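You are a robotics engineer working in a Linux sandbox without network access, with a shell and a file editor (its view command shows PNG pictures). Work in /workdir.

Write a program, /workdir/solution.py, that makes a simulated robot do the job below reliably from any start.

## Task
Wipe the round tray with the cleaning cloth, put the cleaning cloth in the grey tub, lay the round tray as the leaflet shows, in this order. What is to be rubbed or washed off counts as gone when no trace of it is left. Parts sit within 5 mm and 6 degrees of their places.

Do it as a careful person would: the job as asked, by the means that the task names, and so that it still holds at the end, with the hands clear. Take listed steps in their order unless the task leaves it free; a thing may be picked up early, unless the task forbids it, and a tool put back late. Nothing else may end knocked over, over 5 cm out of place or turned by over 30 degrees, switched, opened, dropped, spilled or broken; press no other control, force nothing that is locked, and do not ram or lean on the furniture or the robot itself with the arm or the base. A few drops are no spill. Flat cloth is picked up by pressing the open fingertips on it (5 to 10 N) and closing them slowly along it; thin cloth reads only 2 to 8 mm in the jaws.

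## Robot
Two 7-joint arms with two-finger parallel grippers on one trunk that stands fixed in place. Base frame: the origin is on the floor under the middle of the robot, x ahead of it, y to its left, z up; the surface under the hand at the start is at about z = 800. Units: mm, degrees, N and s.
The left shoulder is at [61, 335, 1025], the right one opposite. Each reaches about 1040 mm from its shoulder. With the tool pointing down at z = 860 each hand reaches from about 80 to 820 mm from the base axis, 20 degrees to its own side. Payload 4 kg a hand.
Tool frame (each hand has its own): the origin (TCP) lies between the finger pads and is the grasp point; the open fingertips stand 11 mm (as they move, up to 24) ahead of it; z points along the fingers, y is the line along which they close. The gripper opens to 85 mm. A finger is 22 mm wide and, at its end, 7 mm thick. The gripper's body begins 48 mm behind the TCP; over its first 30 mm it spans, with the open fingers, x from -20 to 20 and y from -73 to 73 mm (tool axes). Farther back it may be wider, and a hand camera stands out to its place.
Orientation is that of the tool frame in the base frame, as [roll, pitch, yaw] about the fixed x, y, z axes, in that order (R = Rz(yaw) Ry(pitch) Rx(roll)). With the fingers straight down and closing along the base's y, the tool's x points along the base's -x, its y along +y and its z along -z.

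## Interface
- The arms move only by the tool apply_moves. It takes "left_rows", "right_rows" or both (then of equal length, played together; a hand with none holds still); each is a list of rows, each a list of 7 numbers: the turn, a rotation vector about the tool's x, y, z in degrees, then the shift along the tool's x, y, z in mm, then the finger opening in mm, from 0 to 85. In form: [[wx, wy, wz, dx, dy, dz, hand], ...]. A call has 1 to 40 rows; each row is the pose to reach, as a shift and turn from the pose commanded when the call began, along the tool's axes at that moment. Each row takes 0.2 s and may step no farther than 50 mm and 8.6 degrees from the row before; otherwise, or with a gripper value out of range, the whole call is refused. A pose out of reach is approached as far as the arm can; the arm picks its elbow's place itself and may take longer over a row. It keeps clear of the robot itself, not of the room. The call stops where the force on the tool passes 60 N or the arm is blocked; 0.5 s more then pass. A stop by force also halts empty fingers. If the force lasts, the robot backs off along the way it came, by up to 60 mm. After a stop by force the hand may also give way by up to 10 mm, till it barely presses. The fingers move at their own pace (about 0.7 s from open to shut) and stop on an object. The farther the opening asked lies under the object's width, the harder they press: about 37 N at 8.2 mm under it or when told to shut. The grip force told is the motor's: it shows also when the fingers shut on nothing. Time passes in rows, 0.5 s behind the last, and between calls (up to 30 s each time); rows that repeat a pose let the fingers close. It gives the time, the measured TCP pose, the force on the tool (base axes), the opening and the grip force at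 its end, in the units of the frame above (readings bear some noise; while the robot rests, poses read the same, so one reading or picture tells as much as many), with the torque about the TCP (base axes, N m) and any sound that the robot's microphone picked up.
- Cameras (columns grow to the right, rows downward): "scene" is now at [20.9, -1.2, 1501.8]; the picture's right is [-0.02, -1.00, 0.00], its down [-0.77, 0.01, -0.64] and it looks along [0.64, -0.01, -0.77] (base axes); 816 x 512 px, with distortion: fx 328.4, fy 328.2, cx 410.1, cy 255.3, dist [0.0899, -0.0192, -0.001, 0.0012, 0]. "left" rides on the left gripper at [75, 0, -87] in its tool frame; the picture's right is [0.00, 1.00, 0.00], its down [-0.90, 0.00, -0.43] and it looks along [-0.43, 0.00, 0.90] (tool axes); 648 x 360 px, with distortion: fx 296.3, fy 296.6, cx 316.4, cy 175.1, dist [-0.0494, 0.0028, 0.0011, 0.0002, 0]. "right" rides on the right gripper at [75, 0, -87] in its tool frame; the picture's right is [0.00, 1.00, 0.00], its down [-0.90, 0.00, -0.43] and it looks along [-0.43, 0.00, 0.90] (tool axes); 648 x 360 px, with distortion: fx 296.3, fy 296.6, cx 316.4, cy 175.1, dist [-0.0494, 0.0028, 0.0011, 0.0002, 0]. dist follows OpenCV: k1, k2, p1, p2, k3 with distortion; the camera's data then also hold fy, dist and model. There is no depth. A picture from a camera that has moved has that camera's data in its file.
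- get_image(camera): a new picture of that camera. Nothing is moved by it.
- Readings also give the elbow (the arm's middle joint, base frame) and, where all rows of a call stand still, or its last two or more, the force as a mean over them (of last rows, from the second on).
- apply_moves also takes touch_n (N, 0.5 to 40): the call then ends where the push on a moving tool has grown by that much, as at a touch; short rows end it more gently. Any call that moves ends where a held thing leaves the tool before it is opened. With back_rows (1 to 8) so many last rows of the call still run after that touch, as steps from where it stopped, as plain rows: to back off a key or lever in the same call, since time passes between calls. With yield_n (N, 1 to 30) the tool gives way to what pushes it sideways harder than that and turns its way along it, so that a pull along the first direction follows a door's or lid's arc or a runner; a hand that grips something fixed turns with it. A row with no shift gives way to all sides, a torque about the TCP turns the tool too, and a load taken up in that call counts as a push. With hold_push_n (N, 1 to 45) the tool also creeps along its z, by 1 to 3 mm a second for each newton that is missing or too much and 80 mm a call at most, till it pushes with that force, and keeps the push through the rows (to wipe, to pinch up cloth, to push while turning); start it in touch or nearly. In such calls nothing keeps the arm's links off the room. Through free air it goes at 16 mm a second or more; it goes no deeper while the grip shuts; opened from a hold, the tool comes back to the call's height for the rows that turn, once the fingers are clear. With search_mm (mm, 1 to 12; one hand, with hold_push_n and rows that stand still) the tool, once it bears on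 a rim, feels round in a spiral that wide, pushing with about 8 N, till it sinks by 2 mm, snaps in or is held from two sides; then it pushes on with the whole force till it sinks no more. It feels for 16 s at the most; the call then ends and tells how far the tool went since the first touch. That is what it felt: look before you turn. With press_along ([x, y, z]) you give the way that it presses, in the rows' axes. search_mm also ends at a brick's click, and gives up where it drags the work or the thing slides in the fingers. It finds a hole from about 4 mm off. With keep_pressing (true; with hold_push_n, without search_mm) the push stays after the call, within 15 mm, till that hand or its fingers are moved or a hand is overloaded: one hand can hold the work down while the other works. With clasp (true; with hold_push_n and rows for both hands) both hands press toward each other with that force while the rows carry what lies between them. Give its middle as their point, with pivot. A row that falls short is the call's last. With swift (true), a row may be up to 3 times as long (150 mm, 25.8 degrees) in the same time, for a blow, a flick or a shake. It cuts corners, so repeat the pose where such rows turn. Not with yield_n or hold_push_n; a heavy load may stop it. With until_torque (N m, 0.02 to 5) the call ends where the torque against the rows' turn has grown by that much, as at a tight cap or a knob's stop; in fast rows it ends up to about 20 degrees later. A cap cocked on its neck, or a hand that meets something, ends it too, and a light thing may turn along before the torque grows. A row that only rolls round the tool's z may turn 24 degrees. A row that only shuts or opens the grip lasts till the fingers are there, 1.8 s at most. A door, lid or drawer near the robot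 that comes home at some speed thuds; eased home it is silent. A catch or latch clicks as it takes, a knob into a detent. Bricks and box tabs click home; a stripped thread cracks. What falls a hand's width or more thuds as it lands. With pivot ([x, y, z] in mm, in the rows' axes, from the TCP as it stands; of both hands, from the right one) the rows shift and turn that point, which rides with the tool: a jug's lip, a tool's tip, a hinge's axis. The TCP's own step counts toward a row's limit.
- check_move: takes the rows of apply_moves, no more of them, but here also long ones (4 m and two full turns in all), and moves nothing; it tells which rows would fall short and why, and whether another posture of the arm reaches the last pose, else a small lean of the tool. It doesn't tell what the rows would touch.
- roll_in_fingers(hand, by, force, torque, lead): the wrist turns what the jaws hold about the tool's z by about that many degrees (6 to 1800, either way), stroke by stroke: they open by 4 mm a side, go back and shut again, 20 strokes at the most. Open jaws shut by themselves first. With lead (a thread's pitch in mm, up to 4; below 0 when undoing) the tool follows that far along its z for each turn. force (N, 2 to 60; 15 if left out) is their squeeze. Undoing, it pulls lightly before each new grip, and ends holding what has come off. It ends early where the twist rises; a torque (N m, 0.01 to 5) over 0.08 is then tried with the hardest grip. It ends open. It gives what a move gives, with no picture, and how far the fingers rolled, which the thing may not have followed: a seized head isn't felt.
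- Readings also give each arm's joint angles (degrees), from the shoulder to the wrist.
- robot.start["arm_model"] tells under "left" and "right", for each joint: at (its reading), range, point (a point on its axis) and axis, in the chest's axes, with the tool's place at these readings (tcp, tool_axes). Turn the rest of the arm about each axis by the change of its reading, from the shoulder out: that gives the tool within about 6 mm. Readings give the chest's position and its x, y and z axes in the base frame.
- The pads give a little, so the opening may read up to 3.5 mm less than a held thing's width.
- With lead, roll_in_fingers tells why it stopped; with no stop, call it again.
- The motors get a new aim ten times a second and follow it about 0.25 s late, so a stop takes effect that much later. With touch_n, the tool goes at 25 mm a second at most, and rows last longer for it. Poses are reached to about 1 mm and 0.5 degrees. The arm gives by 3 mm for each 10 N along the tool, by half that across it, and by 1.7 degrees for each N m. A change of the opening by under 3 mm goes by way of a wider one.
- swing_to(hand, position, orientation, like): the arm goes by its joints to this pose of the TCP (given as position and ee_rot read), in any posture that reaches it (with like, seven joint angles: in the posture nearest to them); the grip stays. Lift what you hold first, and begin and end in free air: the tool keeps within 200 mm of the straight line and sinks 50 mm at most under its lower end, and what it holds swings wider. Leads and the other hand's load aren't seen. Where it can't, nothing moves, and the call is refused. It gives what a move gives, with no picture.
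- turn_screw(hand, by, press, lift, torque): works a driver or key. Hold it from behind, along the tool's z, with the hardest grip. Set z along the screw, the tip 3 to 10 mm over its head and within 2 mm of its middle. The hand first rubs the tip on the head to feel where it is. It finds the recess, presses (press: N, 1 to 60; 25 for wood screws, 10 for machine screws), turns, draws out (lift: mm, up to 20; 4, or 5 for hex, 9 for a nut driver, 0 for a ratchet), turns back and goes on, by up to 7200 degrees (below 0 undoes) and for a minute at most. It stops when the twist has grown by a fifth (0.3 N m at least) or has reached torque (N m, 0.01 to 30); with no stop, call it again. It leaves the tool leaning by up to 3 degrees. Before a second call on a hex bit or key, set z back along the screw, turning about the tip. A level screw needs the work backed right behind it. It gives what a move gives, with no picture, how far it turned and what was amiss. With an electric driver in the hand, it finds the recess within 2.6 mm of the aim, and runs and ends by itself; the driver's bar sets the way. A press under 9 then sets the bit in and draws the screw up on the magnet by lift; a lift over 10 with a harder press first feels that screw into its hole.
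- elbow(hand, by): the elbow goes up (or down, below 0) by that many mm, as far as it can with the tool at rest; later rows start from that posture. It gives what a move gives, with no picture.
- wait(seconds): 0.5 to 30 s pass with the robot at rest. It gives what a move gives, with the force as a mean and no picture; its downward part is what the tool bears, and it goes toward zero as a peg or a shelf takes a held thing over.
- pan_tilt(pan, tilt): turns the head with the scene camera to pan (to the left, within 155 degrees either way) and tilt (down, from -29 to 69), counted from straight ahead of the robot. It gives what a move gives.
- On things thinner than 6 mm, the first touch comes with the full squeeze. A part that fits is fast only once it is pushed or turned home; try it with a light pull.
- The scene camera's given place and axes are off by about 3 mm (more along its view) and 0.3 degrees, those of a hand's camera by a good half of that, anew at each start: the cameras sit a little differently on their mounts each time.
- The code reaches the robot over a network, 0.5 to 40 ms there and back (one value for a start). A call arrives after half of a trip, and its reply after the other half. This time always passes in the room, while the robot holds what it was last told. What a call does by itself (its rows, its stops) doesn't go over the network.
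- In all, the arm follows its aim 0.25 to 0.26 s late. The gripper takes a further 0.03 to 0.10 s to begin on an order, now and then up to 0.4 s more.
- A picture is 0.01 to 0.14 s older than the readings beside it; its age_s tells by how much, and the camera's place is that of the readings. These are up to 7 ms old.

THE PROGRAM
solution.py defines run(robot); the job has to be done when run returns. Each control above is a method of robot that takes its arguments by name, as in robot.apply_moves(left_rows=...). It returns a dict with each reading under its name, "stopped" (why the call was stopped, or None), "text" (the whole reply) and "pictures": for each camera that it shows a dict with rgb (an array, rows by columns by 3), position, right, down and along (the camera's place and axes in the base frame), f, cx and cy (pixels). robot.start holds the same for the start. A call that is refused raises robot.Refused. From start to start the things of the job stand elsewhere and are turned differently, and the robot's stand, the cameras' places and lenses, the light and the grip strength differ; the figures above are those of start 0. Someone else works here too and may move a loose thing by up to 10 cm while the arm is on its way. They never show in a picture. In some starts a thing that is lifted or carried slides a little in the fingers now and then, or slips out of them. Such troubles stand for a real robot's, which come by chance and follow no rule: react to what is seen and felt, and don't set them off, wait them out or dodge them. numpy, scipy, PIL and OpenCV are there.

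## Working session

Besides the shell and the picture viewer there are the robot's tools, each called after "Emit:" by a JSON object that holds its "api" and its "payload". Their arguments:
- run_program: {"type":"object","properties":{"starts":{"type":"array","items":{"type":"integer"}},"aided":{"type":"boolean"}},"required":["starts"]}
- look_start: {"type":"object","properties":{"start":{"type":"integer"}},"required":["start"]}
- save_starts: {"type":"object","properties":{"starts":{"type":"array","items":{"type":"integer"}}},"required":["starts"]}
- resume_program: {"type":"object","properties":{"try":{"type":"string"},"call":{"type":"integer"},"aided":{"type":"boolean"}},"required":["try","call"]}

Start 0 reads:
time_s: 0.0
left_position: [439.3, 136.0, 1083.0]
left_ee_rot: [180.0, 0.0, -180.0]
left_ft_force: [0.7, -0.2, -0.3]
left_torque: [0.0, 0.02, -0.01]
left_width: 84.9
left_finger_force: 0.1
left_joint angles: [6.1, 18.2, -29.5, 80.3, 8.9, 83.8, 144.6]
left_elbow: [186.4, 321.2, 1423.2]
right_position: [414.1, -199.8, 1116.4]
right_ee_rot: [-180.0, 0.0, 180.0]
right_ft_force: [0.3, 0.7, -0.4]
right_torque: [-0.02, -0.04, -0.01]
right_width: 84.9
right_finger_force: 0.1
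right_joint angles: [-30.2, 21.6, -73.5, 82.5, 20.7, 91.0, 138.3]
right_elbow: [187.4, -413.7, 1418.4]
chest position: [-0.2, 0.0, 1024.7]
chest axes: [[1.0, -0.0002, 0.0], [0.0002, 1.0, 0.0], [0.0, 0.0, 1.0]]
head pan, tilt: [-0.9, 50.1]
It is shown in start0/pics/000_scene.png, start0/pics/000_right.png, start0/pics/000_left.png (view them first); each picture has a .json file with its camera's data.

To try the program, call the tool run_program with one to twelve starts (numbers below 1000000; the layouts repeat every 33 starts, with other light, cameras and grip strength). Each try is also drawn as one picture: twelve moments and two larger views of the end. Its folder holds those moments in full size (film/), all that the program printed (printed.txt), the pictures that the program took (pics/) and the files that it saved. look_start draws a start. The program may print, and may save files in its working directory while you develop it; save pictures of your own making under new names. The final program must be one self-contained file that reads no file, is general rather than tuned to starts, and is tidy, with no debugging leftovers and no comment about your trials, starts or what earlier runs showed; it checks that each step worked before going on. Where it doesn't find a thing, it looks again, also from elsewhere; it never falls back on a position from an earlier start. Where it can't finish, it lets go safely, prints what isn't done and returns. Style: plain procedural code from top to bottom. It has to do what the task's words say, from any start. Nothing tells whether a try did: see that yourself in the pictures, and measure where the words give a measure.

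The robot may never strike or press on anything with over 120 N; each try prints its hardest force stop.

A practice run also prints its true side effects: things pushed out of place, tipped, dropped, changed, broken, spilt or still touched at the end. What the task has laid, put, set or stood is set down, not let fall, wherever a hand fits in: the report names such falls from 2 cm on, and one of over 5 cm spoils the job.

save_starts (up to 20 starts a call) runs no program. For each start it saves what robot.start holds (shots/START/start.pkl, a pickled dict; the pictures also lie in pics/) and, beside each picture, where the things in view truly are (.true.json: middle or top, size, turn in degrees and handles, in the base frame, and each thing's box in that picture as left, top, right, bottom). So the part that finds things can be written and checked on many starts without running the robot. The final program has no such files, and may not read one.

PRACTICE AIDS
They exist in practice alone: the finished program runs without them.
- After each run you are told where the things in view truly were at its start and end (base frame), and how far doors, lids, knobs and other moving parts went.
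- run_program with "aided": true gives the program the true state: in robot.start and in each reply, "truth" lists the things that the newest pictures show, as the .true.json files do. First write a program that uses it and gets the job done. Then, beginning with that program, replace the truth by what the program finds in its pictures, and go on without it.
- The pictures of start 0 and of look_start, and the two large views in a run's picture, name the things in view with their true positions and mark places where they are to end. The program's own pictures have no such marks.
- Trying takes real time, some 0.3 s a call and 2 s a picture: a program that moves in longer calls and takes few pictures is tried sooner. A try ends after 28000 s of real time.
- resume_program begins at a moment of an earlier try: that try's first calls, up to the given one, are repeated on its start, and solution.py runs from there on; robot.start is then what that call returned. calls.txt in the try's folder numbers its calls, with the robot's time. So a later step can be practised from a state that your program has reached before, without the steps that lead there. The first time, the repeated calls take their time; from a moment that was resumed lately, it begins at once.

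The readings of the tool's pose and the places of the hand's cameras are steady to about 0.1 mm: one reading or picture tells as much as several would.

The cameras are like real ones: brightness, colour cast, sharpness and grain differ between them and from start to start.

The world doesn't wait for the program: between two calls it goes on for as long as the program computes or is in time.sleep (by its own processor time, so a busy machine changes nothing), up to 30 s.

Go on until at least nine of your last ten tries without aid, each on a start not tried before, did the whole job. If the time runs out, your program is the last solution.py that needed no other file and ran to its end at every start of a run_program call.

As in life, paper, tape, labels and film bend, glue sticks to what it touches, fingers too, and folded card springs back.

```bash
cd /workdir; ls -laR . | head -50; cat start0/pics/*.json; nproc; free -g
```

```text
.:
total 16
drwxr-xr-x  4 agent agent 4096 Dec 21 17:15 .
drwxr-xr-x 22 root  root  4096 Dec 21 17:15 ..
drwxr-xr-x  2 agent agent 4096 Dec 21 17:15 pics
drwxr-xr-x  3 agent agent 4096 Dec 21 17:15 start0

./pics:
total 8
drwxr-xr-x 2 agent agent 4096 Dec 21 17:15 .
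drwxr-xr-x 4 agent agent 4096 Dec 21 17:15 ..

./start0:
total 12
drwxr-xr-x 3 agent agent 4096 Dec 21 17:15 .
drwxr-xr-x 4 agent agent 4096 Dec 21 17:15 ..
drwxr-xr-x 2 agent agent 4096 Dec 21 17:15 pics

./start0/pics:
total 1068
drwxr-xr-x 2 agent agent   4096 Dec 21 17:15 .
drwxr-xr-x 3 agent agent   4096 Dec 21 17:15 ..
-rw-r--r-- 1 agent agent    272 Jan  1  1970 000_left.json
-rw-r--r-- 1 agent agent 274430 Jan  1  1970 000_left.png
-rw-r--r-- 1 agent agent    272 Jan  1  1970 000_right.json
-rw-r--r-- 1 agent agent 282611 Jan  1  1970 000_right.png
-rw-r--r-- 1 agent agent    270 Jan  1  1970 000_scene.json
-rw-r--r-- 1 agent agent 513743 Jan  1  1970 000_scene.png
{"position": [364.6, 136.0, 1170.2], "right": [-0.0012, 1.0, -0.0001], "down": [0.9029, 0.0011, 0.4297], "along": [0.4297, 0.0004, -0.9029], "f": 296.3, "cx": 316.4, "cy": 175.1, "fy": 296.6, "dist": [-0.0494, 0.0028, 0.0011, 0.0002, 0], "model": "radial", "age_s": 0.048}{"position": [338.3, -199.1, 1203.5], "right": [-0.0008, 1.0, 0.0005], "down": [0.9027, 0.0004, 0.4305], "along": [0.4305, 0.0008, -0.9027], "f": 296.3, "cx": 316.4, "cy": 175.1, "fy": 296.6, "dist": [-0.0494, 0.0028, 0.0011, 0.0002, 0], "model": "radial", "age_s": 0.032}{"position": [20.9, -1.2, 1501.8], "right": [-0.0156, -0.9999, 0.0], "down": [-0.7666, 0.0119, -0.6421], "along": [0.642, -0.01, -0.7667], "f": 328.4, "cx": 410.1, "cy": 255.3, "fy": 328.2, "dist": [0.0899, -0.0192, -0.001, 0.0012, 0], "model": "radial", "age_s": 0.048}2
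               total        used        free      shared  buff/cache   available
Mem:               3           0           3           0           0           3
Swap:              0           0           0
```

View /workdir/start0/pics/000_scene.png

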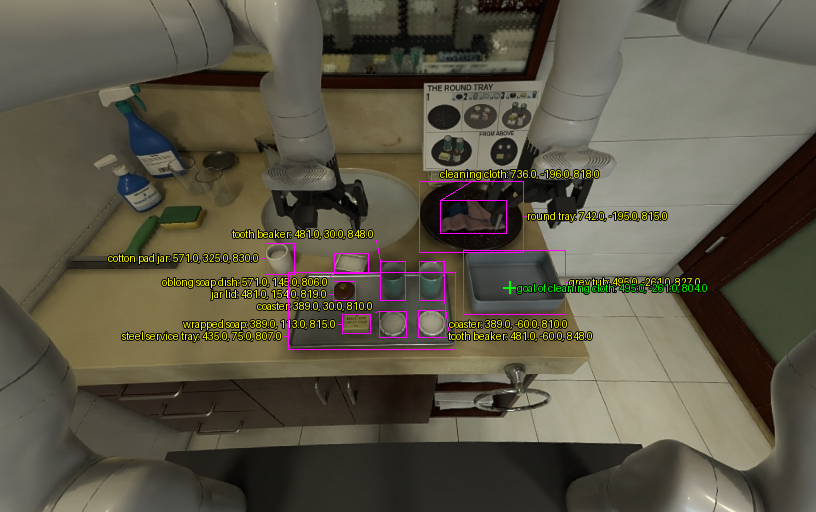

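View /workdir/start0/pics/000_left.png

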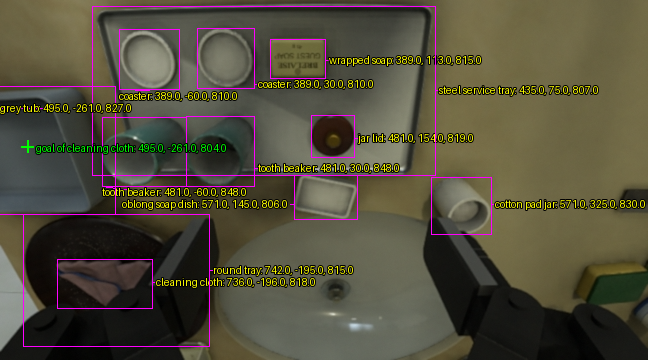

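View /workdir/start0/pics/000_right.png

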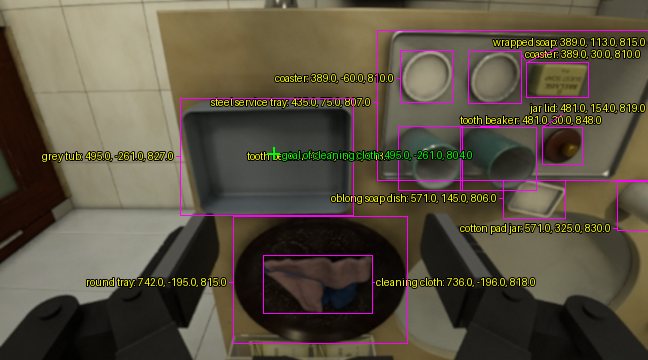

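Emit:
{"api": "save_starts", "payload": {"starts": [0,1,2,3,4,5,6,7,8,9,10,11,12,13,14,15,16,17,18,19]}}

```text
shots/0: start.pkl, pics/000_scene.true.json, pics/000_right.true.json, pics/000_left.true.json
shots/1: start.pkl, pics/000_scene.true.json, pics/000_right.true.json, pics/000_left.true.json
shots/2: start.pkl, pics/000_scene.true.json, pics/000_right.true.json, pics/000_left.true.json
shots/3: start.pkl, pics/000_scene.true.json, pics/000_right.true.json, pics/000_left.true.json
shots/4: start.pkl, pics/000_scene.true.json, pics/000_right.true.json, pics/000_left.true.json
shots/5: start.pkl, pics/000_scene.true.json, pics/000_right.true.json, pics/000_left.true.json
shots/6: start.pkl, pics/000_scene.true.json, pics/000_right.true.json, pics/000_left.true.json
shots/7: start.pkl, pics/000_scene.true.json, pics/000_right.true.json, pics/000_left.true.json
shots/8: start.pkl, pics/000_scene.true.json, pics/000_right.true.json, pics/000_left.true.json
shots/9: start.pkl, pics/000_scene.true.json, pics/000_right.true.json, pics/000_left.true.json
shots/10: start.pkl, pics/000_scene.true.json, pics/000_right.true.json, pics/000_left.true.json
shots/11: start.pkl, pics/000_scene.true.json, pics/000_right.true.json, pics/000_left.true.json
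shots/12: start.pkl, pics/000_scene.true.json, pics/000_right.true.json, pics/000_left.true.json
shots/13: start.pkl, pics/000_scene.true.json, pics/000_right.true.json, pics/000_left.true.json
shots/14: start.pkl, pics/000_scene.true.json, pics/000_right.true.json, pics/000_left.true.json
shots/15: start.pkl, pics/000_scene.true.json, pics/000_right.true.json, pics/000_left.true.json
shots/16: start.pkl, pics/000_scene.true.json, pics/000_right.true.json, pics/000_left.true.json
shots/17: start.pkl, pics/000_scene.true.json, pics/000_right.true.json, pics/000_left.true.json
shots/18: start.pkl, pics/000_scene.true.json, pics/000_right.true.json, pics/000_left.true.json
shots/19: start.pkl, pics/000_scene.true.json, pics/000_right.true.json, pics/000_left.true.json
```

Emit:
{"api": "save_starts", "payload": {"starts": [20,21,22,23,24,25,26,27,28,29,30,31,32]}}

```text
shots/20: start.pkl, pics/000_scene.true.json, pics/000_right.true.json, pics/000_left.true.json
shots/21: start.pkl, pics/000_scene.true.json, pics/000_right.true.json, pics/000_left.true.json
shots/22: start.pkl, pics/000_scene.true.json, pics/000_right.true.json, pics/000_left.true.json
shots/23: start.pkl, pics/000_scene.true.json, pics/000_right.true.json, pics/000_left.true.json
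shots/24: start.pkl, pics/000_scene.true.json, pics/000_right.true.json, pics/000_left.true.json
shots/25: start.pkl, pics/000_scene.true.json, pics/000_right.true.json, pics/000_left.true.json
shots/26: start.pkl, pics/000_scene.true.json, pics/000_right.true.json, pics/000_left.true.json
shots/27: start.pkl, pics/000_scene.true.json, pics/000_right.true.json, pics/000_left.true.json
shots/28: start.pkl, pics/000_scene.true.json, pics/000_right.true.json, pics/000_left.true.json
shots/29: start.pkl, pics/000_scene.true.json, pics/000_right.true.json, pics/000_left.true.json
shots/30: start.pkl, pics/000_scene.true.json, pics/000_right.true.json, pics/000_left.true.json
shots/31: start.pkl, pics/000_scene.true.json, pics/000_right.true.json, pics/000_left.true.json
shots/32: start.pkl, pics/000_scene.true.json, pics/000_right.true.json, pics/000_left.true.json
```

```bash
cd /workdir; ls shots/0 shots/0/pics; cat shots/0/pics/000_scene.true.json; python3 -c "
import pickle
d=pickle.load(open('shots/0/start.pkl','rb'))
for k,v in d.items():
    if k=='pictures':
        for c,p in v.items(): print(c,{a:(b if a!='rgb' else b.shape) for a,b in p.items()})
    else: print(k,':',v)
"; python3 -V; python3 -c "import cv2,scipy,numpy;print(cv2.__version__,scipy.__version__,numpy.__version__)"; pip list 2>/dev/null
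```

```text
shots/0:
pics
start.pkl

shots/0/pics:
000_left.json
000_left.png
000_left.true.json
000_right.json
000_right.png
000_right.true.json
000_scene.json
000_scene.png
000_scene.true.json
{"time_s": 0.0, "things": [{"name": "cleaning cloth", "centre": [736.0, -196.0, 818.0], "corners": [[800.0, -221.0, 821.0], [778.0, -133.0, 809.0], [685.0, -113.0, 807.0], [697.0, -291.0, 814.0]], "top_z": 835.0, "box": [440, 200, 506, 233]}, {"name": "round tray", "centre": [742.0, -195.0, 815.0], "size": [302.0, 302.0, 30.0], "yaw": -90.0, "tilt": 0, "foot_top_z": [800.0, 830.0], "box": [419, 181, 523, 252]}, {"name": "cloth tub", "top": [495.0, -261.0, 804.0], "size": [204.0, 144.0], "yaw": -89.0}, {"name": "coaster", "centre": [389.0, 30.0, 810.0], "size": [63.0, 63.0, 12.0], "yaw": -90.0, "tilt": 0, "foot_top_z": [804.0, 815.0], "box": [379, 311, 406, 337]}, {"name": "tooth beaker", "centre": [481.0, 30.0, 848.0], "size": [58.0, 57.0, 88.0], "yaw": -90.0, "tilt": 0, "foot_top_z": [804.0, 892.0], "box": [380, 261, 405, 300]}, {"name": "coaster", "centre": [389.0, -60.0, 810.0], "size": [63.0, 63.0, 12.0], "yaw": -90.0, "tilt": 0, "foot_top_z": [804.0, 815.0], "box": [418, 310, 445, 337]}, {"name": "tooth beaker", "centre": [481.0, -60.0, 848.0], "size": [58.0, 57.0, 88.0], "yaw": -90.0, "tilt": 0, "foot_top_z": [804.0, 892.0], "box": [419, 261, 444, 300]}, {"name": "oblong soap dish", "centre": [571.0, 145.0, 806.0], "size": [80.0, 56.0, 13.0], "yaw": 77.0, "tilt": 0, "foot_top_z": [800.0, 813.0], "box": [334, 253, 368, 273]}, {"name": "wrapped soap", "centre": [389.0, 113.0, 815.0], "size": [60.0, 40.0, 22.0], "yaw": -90.0, "tilt": 0, "foot_top_z": [804.0, 826.0], "box": [342, 314, 370, 333]}, {"name": "cotton pad jar", "centre": [571.0, 325.0, 830.0], "size": [54.0, 54.0,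 60.0], "yaw": -92.0, "tilt": 0, "foot_top_z": [800.0, 860.0], "box": [265, 243, 294, 274]}, {"name": "jar lid", "centre": [481.0, 154.0, 819.0], "size": [54.0, 54.0, 31.0], "yaw": 119.0, "tilt": 0, "foot_top_z": [804.0, 835.0], "box": [333, 281, 355, 300]}, {"name": "steel service tray", "centre": [435.0, 75.0, 807.0], "size": [370.0, 200.0, 14.0], "yaw": -90.0, "tilt": 0, "foot_top_z": [800.0, 814.0], "box": [288, 272, 455, 349]}, {"name": "grey tub", "centre": [495.0, -261.0, 827.0], "size": [210.0, 150.0, 55.0], "yaw": -89.0, "tilt": 0, "foot_top_z": [800.0, 855.0], "box": [463, 250, 565, 314]}]}stopped : None
text : time_s: 0.0
left_position: [439.3, 136.0, 1083.0]
left_ee_rot: [180.0, 0.0, -180.0]
left_ft_force: [0.7, -0.2, -0.3]
left_torque: [0.0, 0.02, -0.01]
left_width: 84.9
left_finger_force: 0.1
left_joint angles: [6.1, 18.2, -29.5, 80.3, 8.9, 83.8, 144.6]
left_elbow: [186.4, 321.2, 1423.2]
right_position: [414.1, -199.8, 1116.4]
right_ee_rot: [-180.0, 0.0, 180.0]
right_ft_force: [0.3, 0.7, -0.4]
right_torque: [-0.02, -0.04, -0.01]
right_width: 84.9
right_finger_force: 0.1
right_joint angles: [-30.2, 21.6, -73.5, 82.5, 20.7, 91.0, 138.3]
right_elbow: [187.4, -413.7, 1418.4]
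chest position: [-0.2, 0.0, 1024.7]
chest axes: [[1.0, -0.0002, 0.0], [0.0002, 1.0, 0.0], [0.0, 0.0, 1.0]]
head pan, tilt: [-0.9, 50.1]
time_s : 0.0
left_position : [439.3, 136.0, 1083.0]
left_ee_rot : [180.0, 0.0, -180.0]
left_ft_force : [0.7, -0.2, -0.3]
left_torque : [0.0, 0.02, -0.01]
left_width : 84.9
left_finger_force : 0.1
left_joint angles : [6.1, 18.2, -29.5, 80.3, 8.9, 83.8, 144.6]
left_elbow : [186.4, 321.2, 1423.2]
right_position : [414.1, -199.8, 1116.4]
right_ee_rot : [-180.0, 0.0, 180.0]
right_ft_force : [0.3, 0.7, -0.4]
right_torque : [-0.02, -0.04, -0.01]
right_width : 84.9
right_finger_force : 0.1
right_joint angles : [-30.2, 21.6, -73.5, 82.5, 20.7, 91.0, 138.3]
right_elbow : [187.4, -413.7, 1418.4]
chest position : [-0.2, 0.0, 1024.7]
chest axes : [[1.0, -0.0002, 0.0], [0.0002, 1.0, 0.0], [0.0, 0.0, 1.0]]
head pan, tilt : [-0.9, 50.1]
scene {'position': array([ 2.0900e+01, -1.2000e+00,  1.5018e+03]), 'right': array([-0.0156, -0.9999,  0.    ]), 'down': array([-0.7666,  0.0119, -0.6421]), 'along': array([ 0.642 , -0.01  , -0.7667]), 'f': 328.4, 'cx': 410.1, 'cy': 255.3, 'fy': 328.2, 'dist': array([ 0.0899, -0.0192, -0.001 ,  0.0012,  0.    ]), 'model': 'radial', 'age_s': 0.048, 'rgb': (512, 816, 3)}
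right {'position': array([ 338.3, -199.1, 1203.5]), 'right': array([-8.e-04,  1.e+00,  5.e-04]), 'down': array([9.027e-01, 4.000e-04, 4.305e-01]), 'along': array([ 4.305e-01,  8.000e-04, -9.027e-01]), 'f': 296.3, 'cx': 316.4, 'cy': 175.1, 'fy': 296.6, 'dist': array([-0.0494,  0.0028,  0.0011,  0.0002,  0.    ]), 'model': 'radial', 'age_s': 0.032, 'rgb': (360, 648, 3)}
left {'position': array([ 364.6,  136. , 1170.2]), 'right': array([-1.2e-03,  1.0e+00, -1.0e-04]), 'down': array([0.9029, 0.0011, 0.4297]), 'along': array([ 4.297e-01,  4.000e-04, -9.029e-01]), 'f': 296.3, 'cx': 316.4, 'cy': 175.1, 'fy': 296.6, 'dist': array([-0.0494,  0.0028,  0.0011,  0.0002,  0.    ]), 'model': 'radial', 'age_s': 0.048, 'rgb': (360, 648, 3)}
arm_model : {'left': {'at': [6.13, 18.18, -29.54, 80.32, 8.9, 83.81, 144.62], 'range': [[-175.0, 175.0], [-126.0, 126.0], [-175.0, 175.0], [2.0, 145.0], [-175.0, 175.0], [-117.0, 117.0], [-175.0, 175.0]], 'point': [[60.0, 330.0, -128.4], [60.6, 335.3, 0.0], [126.5, 334.7, 199.9], [188.3, 322.5, 400.7], [353.6, 197.2, 379.2], [439.3, 136.1, 367.8], [439.2, 136.0, 200.3]], 'axis': [[0.0, 0.0, -1.0], [0.1068, 0.9943, 0.0], [0.3103, -0.0333, 0.9501], [0.5586, 0.815, -0.1539], [0.8104, -0.5758, -0.1079], [0.5792, 0.8152, -0.0001], [-0.0001, 0.0, -1.0]], 'slides': [False, False, False, False, False, False, False], 'tcp': [439.2, 136.0, 58.3], 'tool_axes': [[-1.0, 0.0003, 0.0001], [0.0003, 1.0, 0.0], [-0.0001, 0.0, -1.0]]}, 'right': {'at': [-30.24, 21.57, -73.52, 82.54, 20.66, 90.96, 138.25], 'range': [[-175.0, 175.0], [-126.0, 126.0], [-175.0, 175.0], [2.0, 145.0], [-175.0, 175.0], [-117.0, 117.0], [-175.0, 175.0]], 'point': [[60.0, -330.0, -128.4], [57.3, -334.6, 0.0], [120.9, -379.1, 195.6], [183.7, -413.6, 393.5], [335.3, -270.5, 399.4], [414.2, -199.9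, 401.2], [414.1, -199.7, 233.8]], 'axis': [[0.0, 0.0, 1.0], [0.5036, 0.8639, 0.0], [-0.3177, 0.1852, -0.9299], [-0.6275, 0.6942, 0.3526], [-0.7461, -0.6656, -0.0174], [-0.6657, 0.7462, -0.0001], [-0.0005, -0.0003, 1.0]], 'slides': [False, False, False, False, False, False, False], 'tcp': [414.2, -199.6, 91.7], 'tool_axes': [[-1.0, 0.0002, -0.0005], [0.0002, 1.0, 0.0003], [0.0005, 0.0003, -1.0]]}}
Python 3.13.15
4.12.0 1.16.1 2.3.5
```

View /workdir/shots/0/pics/000_scene.png

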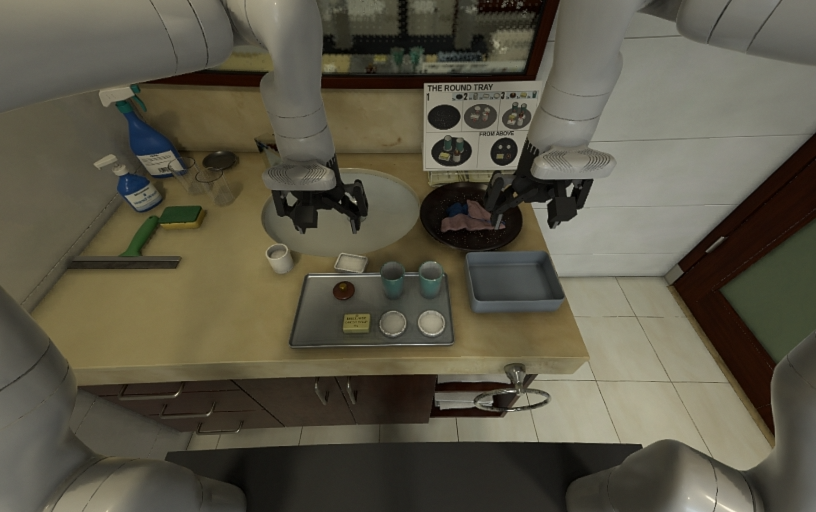

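```bash
cd /workdir; mkdir -p v; cat > mont.py <<'E'
import cv2,numpy as np,sys
def mont(ims,cols,out,scale=1):
    ims=[cv2.resize(i,None,fx=scale,fy=scale,interpolation=cv2.INTER_CUBIC if scale>1 else cv2.INTER_AREA) for i in ims]
    h=max(i.shape[0] for i in ims);w=max(i.shape[1] for i in ims)
    rows=(len(ims)+cols-1)//cols
    M=np.zeros((rows*h,cols*w,3),np.uint8)
    for k,i in enumerate(ims):
        if i.ndim==2:i=np.dstack([i]*3)
        M[k//cols*h:k//cols*h+i.shape[0],k%cols*w:k%cols*w+i.shape[1]]=i
    cv2.imwrite(out,M)
def lab(i,t):
    i=i.copy();cv2.putText(i,str(t),(5,18),0,0.6,(0,255,255),2);return i
E
python3 -c "
from mont import *
for g in range(3):
    mont([lab(cv2.imread(f'shots/{s}/pics/000_scene.png')[40:400,100:720],s) for s in range(g*12,min(33,g*12+12))],3,f'v/m{g}.png')
"
python3 -c "
import json
for s in range(33):
    d={}
    print('--',s)
    for t in json.load(open(f'shots/{s}/pics/000_scene.true.json'))['things']:
        print('   ',t['name'],t.get('centre',t.get('top')),t.get('size'),t.get('yaw'),t.get('foot_top_z',t.get('top_z'))) if s<5 else None
"
```

```text
-- 0
    cleaning cloth [736.0, -196.0, 818.0] None None 835.0
    round tray [742.0, -195.0, 815.0] [302.0, 302.0, 30.0] -90.0 [800.0, 830.0]
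    cloth tub [495.0, -261.0, 804.0] [204.0, 144.0] -89.0 None
    coaster [389.0, 30.0, 810.0] [63.0, 63.0, 12.0] -90.0 [804.0, 815.0]
    tooth beaker [481.0, 30.0, 848.0] [58.0, 57.0, 88.0] -90.0 [804.0, 892.0]
    coaster [389.0, -60.0, 810.0] [63.0, 63.0, 12.0] -90.0 [804.0, 815.0]
    tooth beaker [481.0, -60.0, 848.0] [58.0, 57.0, 88.0] -90.0 [804.0, 892.0]
    oblong soap dish [571.0, 145.0, 806.0] [80.0, 56.0, 13.0] 77.0 [800.0, 813.0]
    wrapped soap [389.0, 113.0, 815.0] [60.0, 40.0, 22.0] -90.0 [804.0, 826.0]
    cotton pad jar [571.0, 325.0, 830.0] [54.0, 54.0, 60.0] -92.0 [800.0, 860.0]
    jar lid [481.0, 154.0, 819.0] [54.0, 54.0, 31.0] 119.0 [804.0, 835.0]
    steel service tray [435.0, 75.0, 807.0] [370.0, 200.0, 14.0] -90.0 [800.0, 814.0]
    grey tub [495.0, -261.0, 827.0] [210.0, 150.0, 55.0] -89.0 [800.0, 855.0]
-- 1
    cleaning cloth [686.0, -96.0, 818.0] None None 835.0
    round tray [692.0, -95.0, 815.0] [302.0, 302.0, 30.0] -90.0 [800.0, 830.0]
    cloth tub [359.0, -157.0, 804.0] [204.0, 144.0] -91.0 None
    coaster [335.0, 117.0, 810.0] [63.0, 63.0, 12.0] -89.0 [804.0, 815.0]
    tooth beaker [439.0, 189.0, 848.0] [58.0, 57.0, 88.0] 175.0 [804.0, 892.0]
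    coaster [397.0, 28.0, 810.0] [63.0, 63.0, 12.0] 135.0 [804.0, 815.0]
    tooth beaker [525.0, 103.0, 844.0] [58.0, 57.0, 88.0] 82.0 [800.0, 888.0]
    oblong soap dish [332.0, 292.0, 810.0] [80.0, 56.0, 13.0] -89.0 [804.0, 817.0]
    wrapped soap [343.0, 208.0, 815.0] [60.0, 40.0, 22.0] -1.0 [804.0, 826.0]
    cotton pad jar [448.0, 299.0, 834.0] [54.0, 54.0, 60.0] -4.0 [804.0, 864.0]
    jar lid [437.0, 411.0, 815.0] [54.0, 54.0, 31.0] 82.0 [800.0, 831.0]
    grey tub [359.0, -157.0, 827.0] [210.0, 150.0, 55.0] -91.0 [800.0, 855.0]
    steel service tray [380.0, 163.0, 807.0] [370.0, 200.0, 14.0] -89.0 [800.0, 814.0]
-- 2
    cleaning cloth [686.0, -146.0, 818.0] None None 835.0
    round tray [692.0, -145.0, 815.0] [302.0, 302.0, 30.0] -90.0 [800.0, 830.0]
    cloth tub [383.0, -218.0, 804.0] [204.0, 144.0] -89.0 None
    coaster [339.0, 80.0, 810.0] [63.0, 63.0, 12.0] -90.0 [804.0, 815.0]
    tooth beaker [320.0, -15.0, 848.0] [58.0, 57.0, 88.0] -177.0 [804.0, 892.0]
    coaster [523.0, 84.0, 806.0] [63.0, 63.0, 12.0] 164.0 [800.0, 811.0]
    tooth beaker [433.0, -33.0, 848.0] [58.0, 57.0, 88.0] -27.0 [804.0, 892.0]
    oblong soap dish [339.0, 255.0, 810.0] [80.0, 56.0, 13.0] -90.0 [804.0, 817.0]
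    wrapped soap [520.0, 436.0, 811.0] [60.0, 40.0, 22.0] -146.0 [800.0, 822.0]
    cotton pad jar [519.0, 326.0, 830.0] [54.0, 54.0, 60.0] 99.0 [800.0, 860.0]
    jar lid [427.0, 181.0, 819.0] [54.0, 54.0, 31.0] 11.0 [804.0, 835.0]
    grey tub [383.0, -218.0, 827.0] [210.0, 150.0, 55.0] -89.0 [800.0, 855.0]
    steel service tray [385.0, 125.0, 807.0] [370.0, 200.0, 14.0] -90.0 [800.0, 814.0]
-- 3
    cleaning cloth [686.0, -245.0, 818.0] None None 835.0
    round tray [692.0, -245.0, 815.0] [302.0, 302.0, 30.0] -90.0 [800.0, 830.0]
    cloth tub [376.0, -310.0, 804.0] [204.0, 144.0] -99.0 None
    coaster [339.0, -20.0, 810.0] [63.0, 63.0, 12.0] -90.0 [804.0, 815.0]
    tooth beaker [431.0, -20.0, 848.0] [58.0, 57.0, 88.0] -90.0 [804.0, 892.0]
    coaster [339.0, -110.0, 810.0] [63.0, 63.0, 12.0] -90.0 [804.0, 815.0]
    tooth beaker [431.0, -110.0, 848.0] [58.0, 57.0, 88.0] -90.0 [804.0, 892.0]
    oblong soap dish [339.0, 155.0, 810.0] [80.0, 56.0, 13.0] -90.0 [804.0, 817.0]
    wrapped soap [339.0, 63.0, 815.0] [60.0, 40.0, 22.0] -90.0 [804.0, 826.0]
    cotton pad jar [514.0, 53.0, 830.0] [54.0, 54.0, 60.0] 1.0 [800.0, 860.0]
    jar lid [442.0, 117.0, 819.0] [54.0, 54.0, 31.0] 85.0 [804.0, 835.0]
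    steel service tray [385.0, 25.0, 807.0] [370.0, 200.0, 14.0] -90.0 [800.0, 814.0]
    grey tub [376.0, -310.0, 827.0] [210.0, 150.0, 55.0] -99.0 [800.0, 855.0]
-- 4
    cleaning cloth [686.0, -146.0, 818.0] None None 835.0
    round tray [692.0, -145.0, 815.0] [302.0, 302.0, 30.0] -90.0 [800.0, 830.0]
    cloth tub [382.0, -191.0, 804.0] [204.0, 144.0] -85.0 None
    coaster [312.0, 130.0, 810.0] [63.0, 63.0, 12.0] 1.0 [804.0, 815.0]
    tooth beaker [518.0, 212.0, 844.0] [58.0, 57.0, 88.0] 58.0 [800.0, 888.0]
    coaster [362.0, -15.0, 810.0] [63.0, 63.0, 12.0] -38.0 [804.0, 815.0]
    tooth beaker [522.0, 101.0, 844.0] [58.0, 57.0, 88.0] 156.0 [800.0, 888.0]
    oblong soap dish [348.0, 274.0, 810.0] [80.0, 56.0, 13.0] -89.0 [804.0, 817.0]
    wrapped soap [412.0, 82.0, 815.0] [60.0, 40.0, 22.0] -177.0 [804.0, 826.0]
    cotton pad jar [422.0, 265.0, 834.0] [54.0, 54.0, 60.0] -90.0 [804.0, 864.0]
    jar lid [422.0, 175.0, 819.0] [54.0, 54.0, 31.0] -90.0 [804.0, 835.0]
    grey tub [382.0, -191.0, 827.0] [210.0, 150.0, 55.0] -85.0 [800.0, 855.0]
    steel service tray [375.0, 135.0, 807.0] [370.0, 200.0, 14.0] -90.0 [800.0, 814.0]
-- 5
-- 6
-- 7
-- 8
-- 9
-- 10
-- 11
-- 12
-- 13
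-- 14
-- 15
-- 16
-- 17
-- 18
-- 19
-- 20
-- 21
-- 22
-- 23
-- 24
-- 25
-- 26
-- 27
-- 28
-- 29
-- 30
-- 31
-- 32
```

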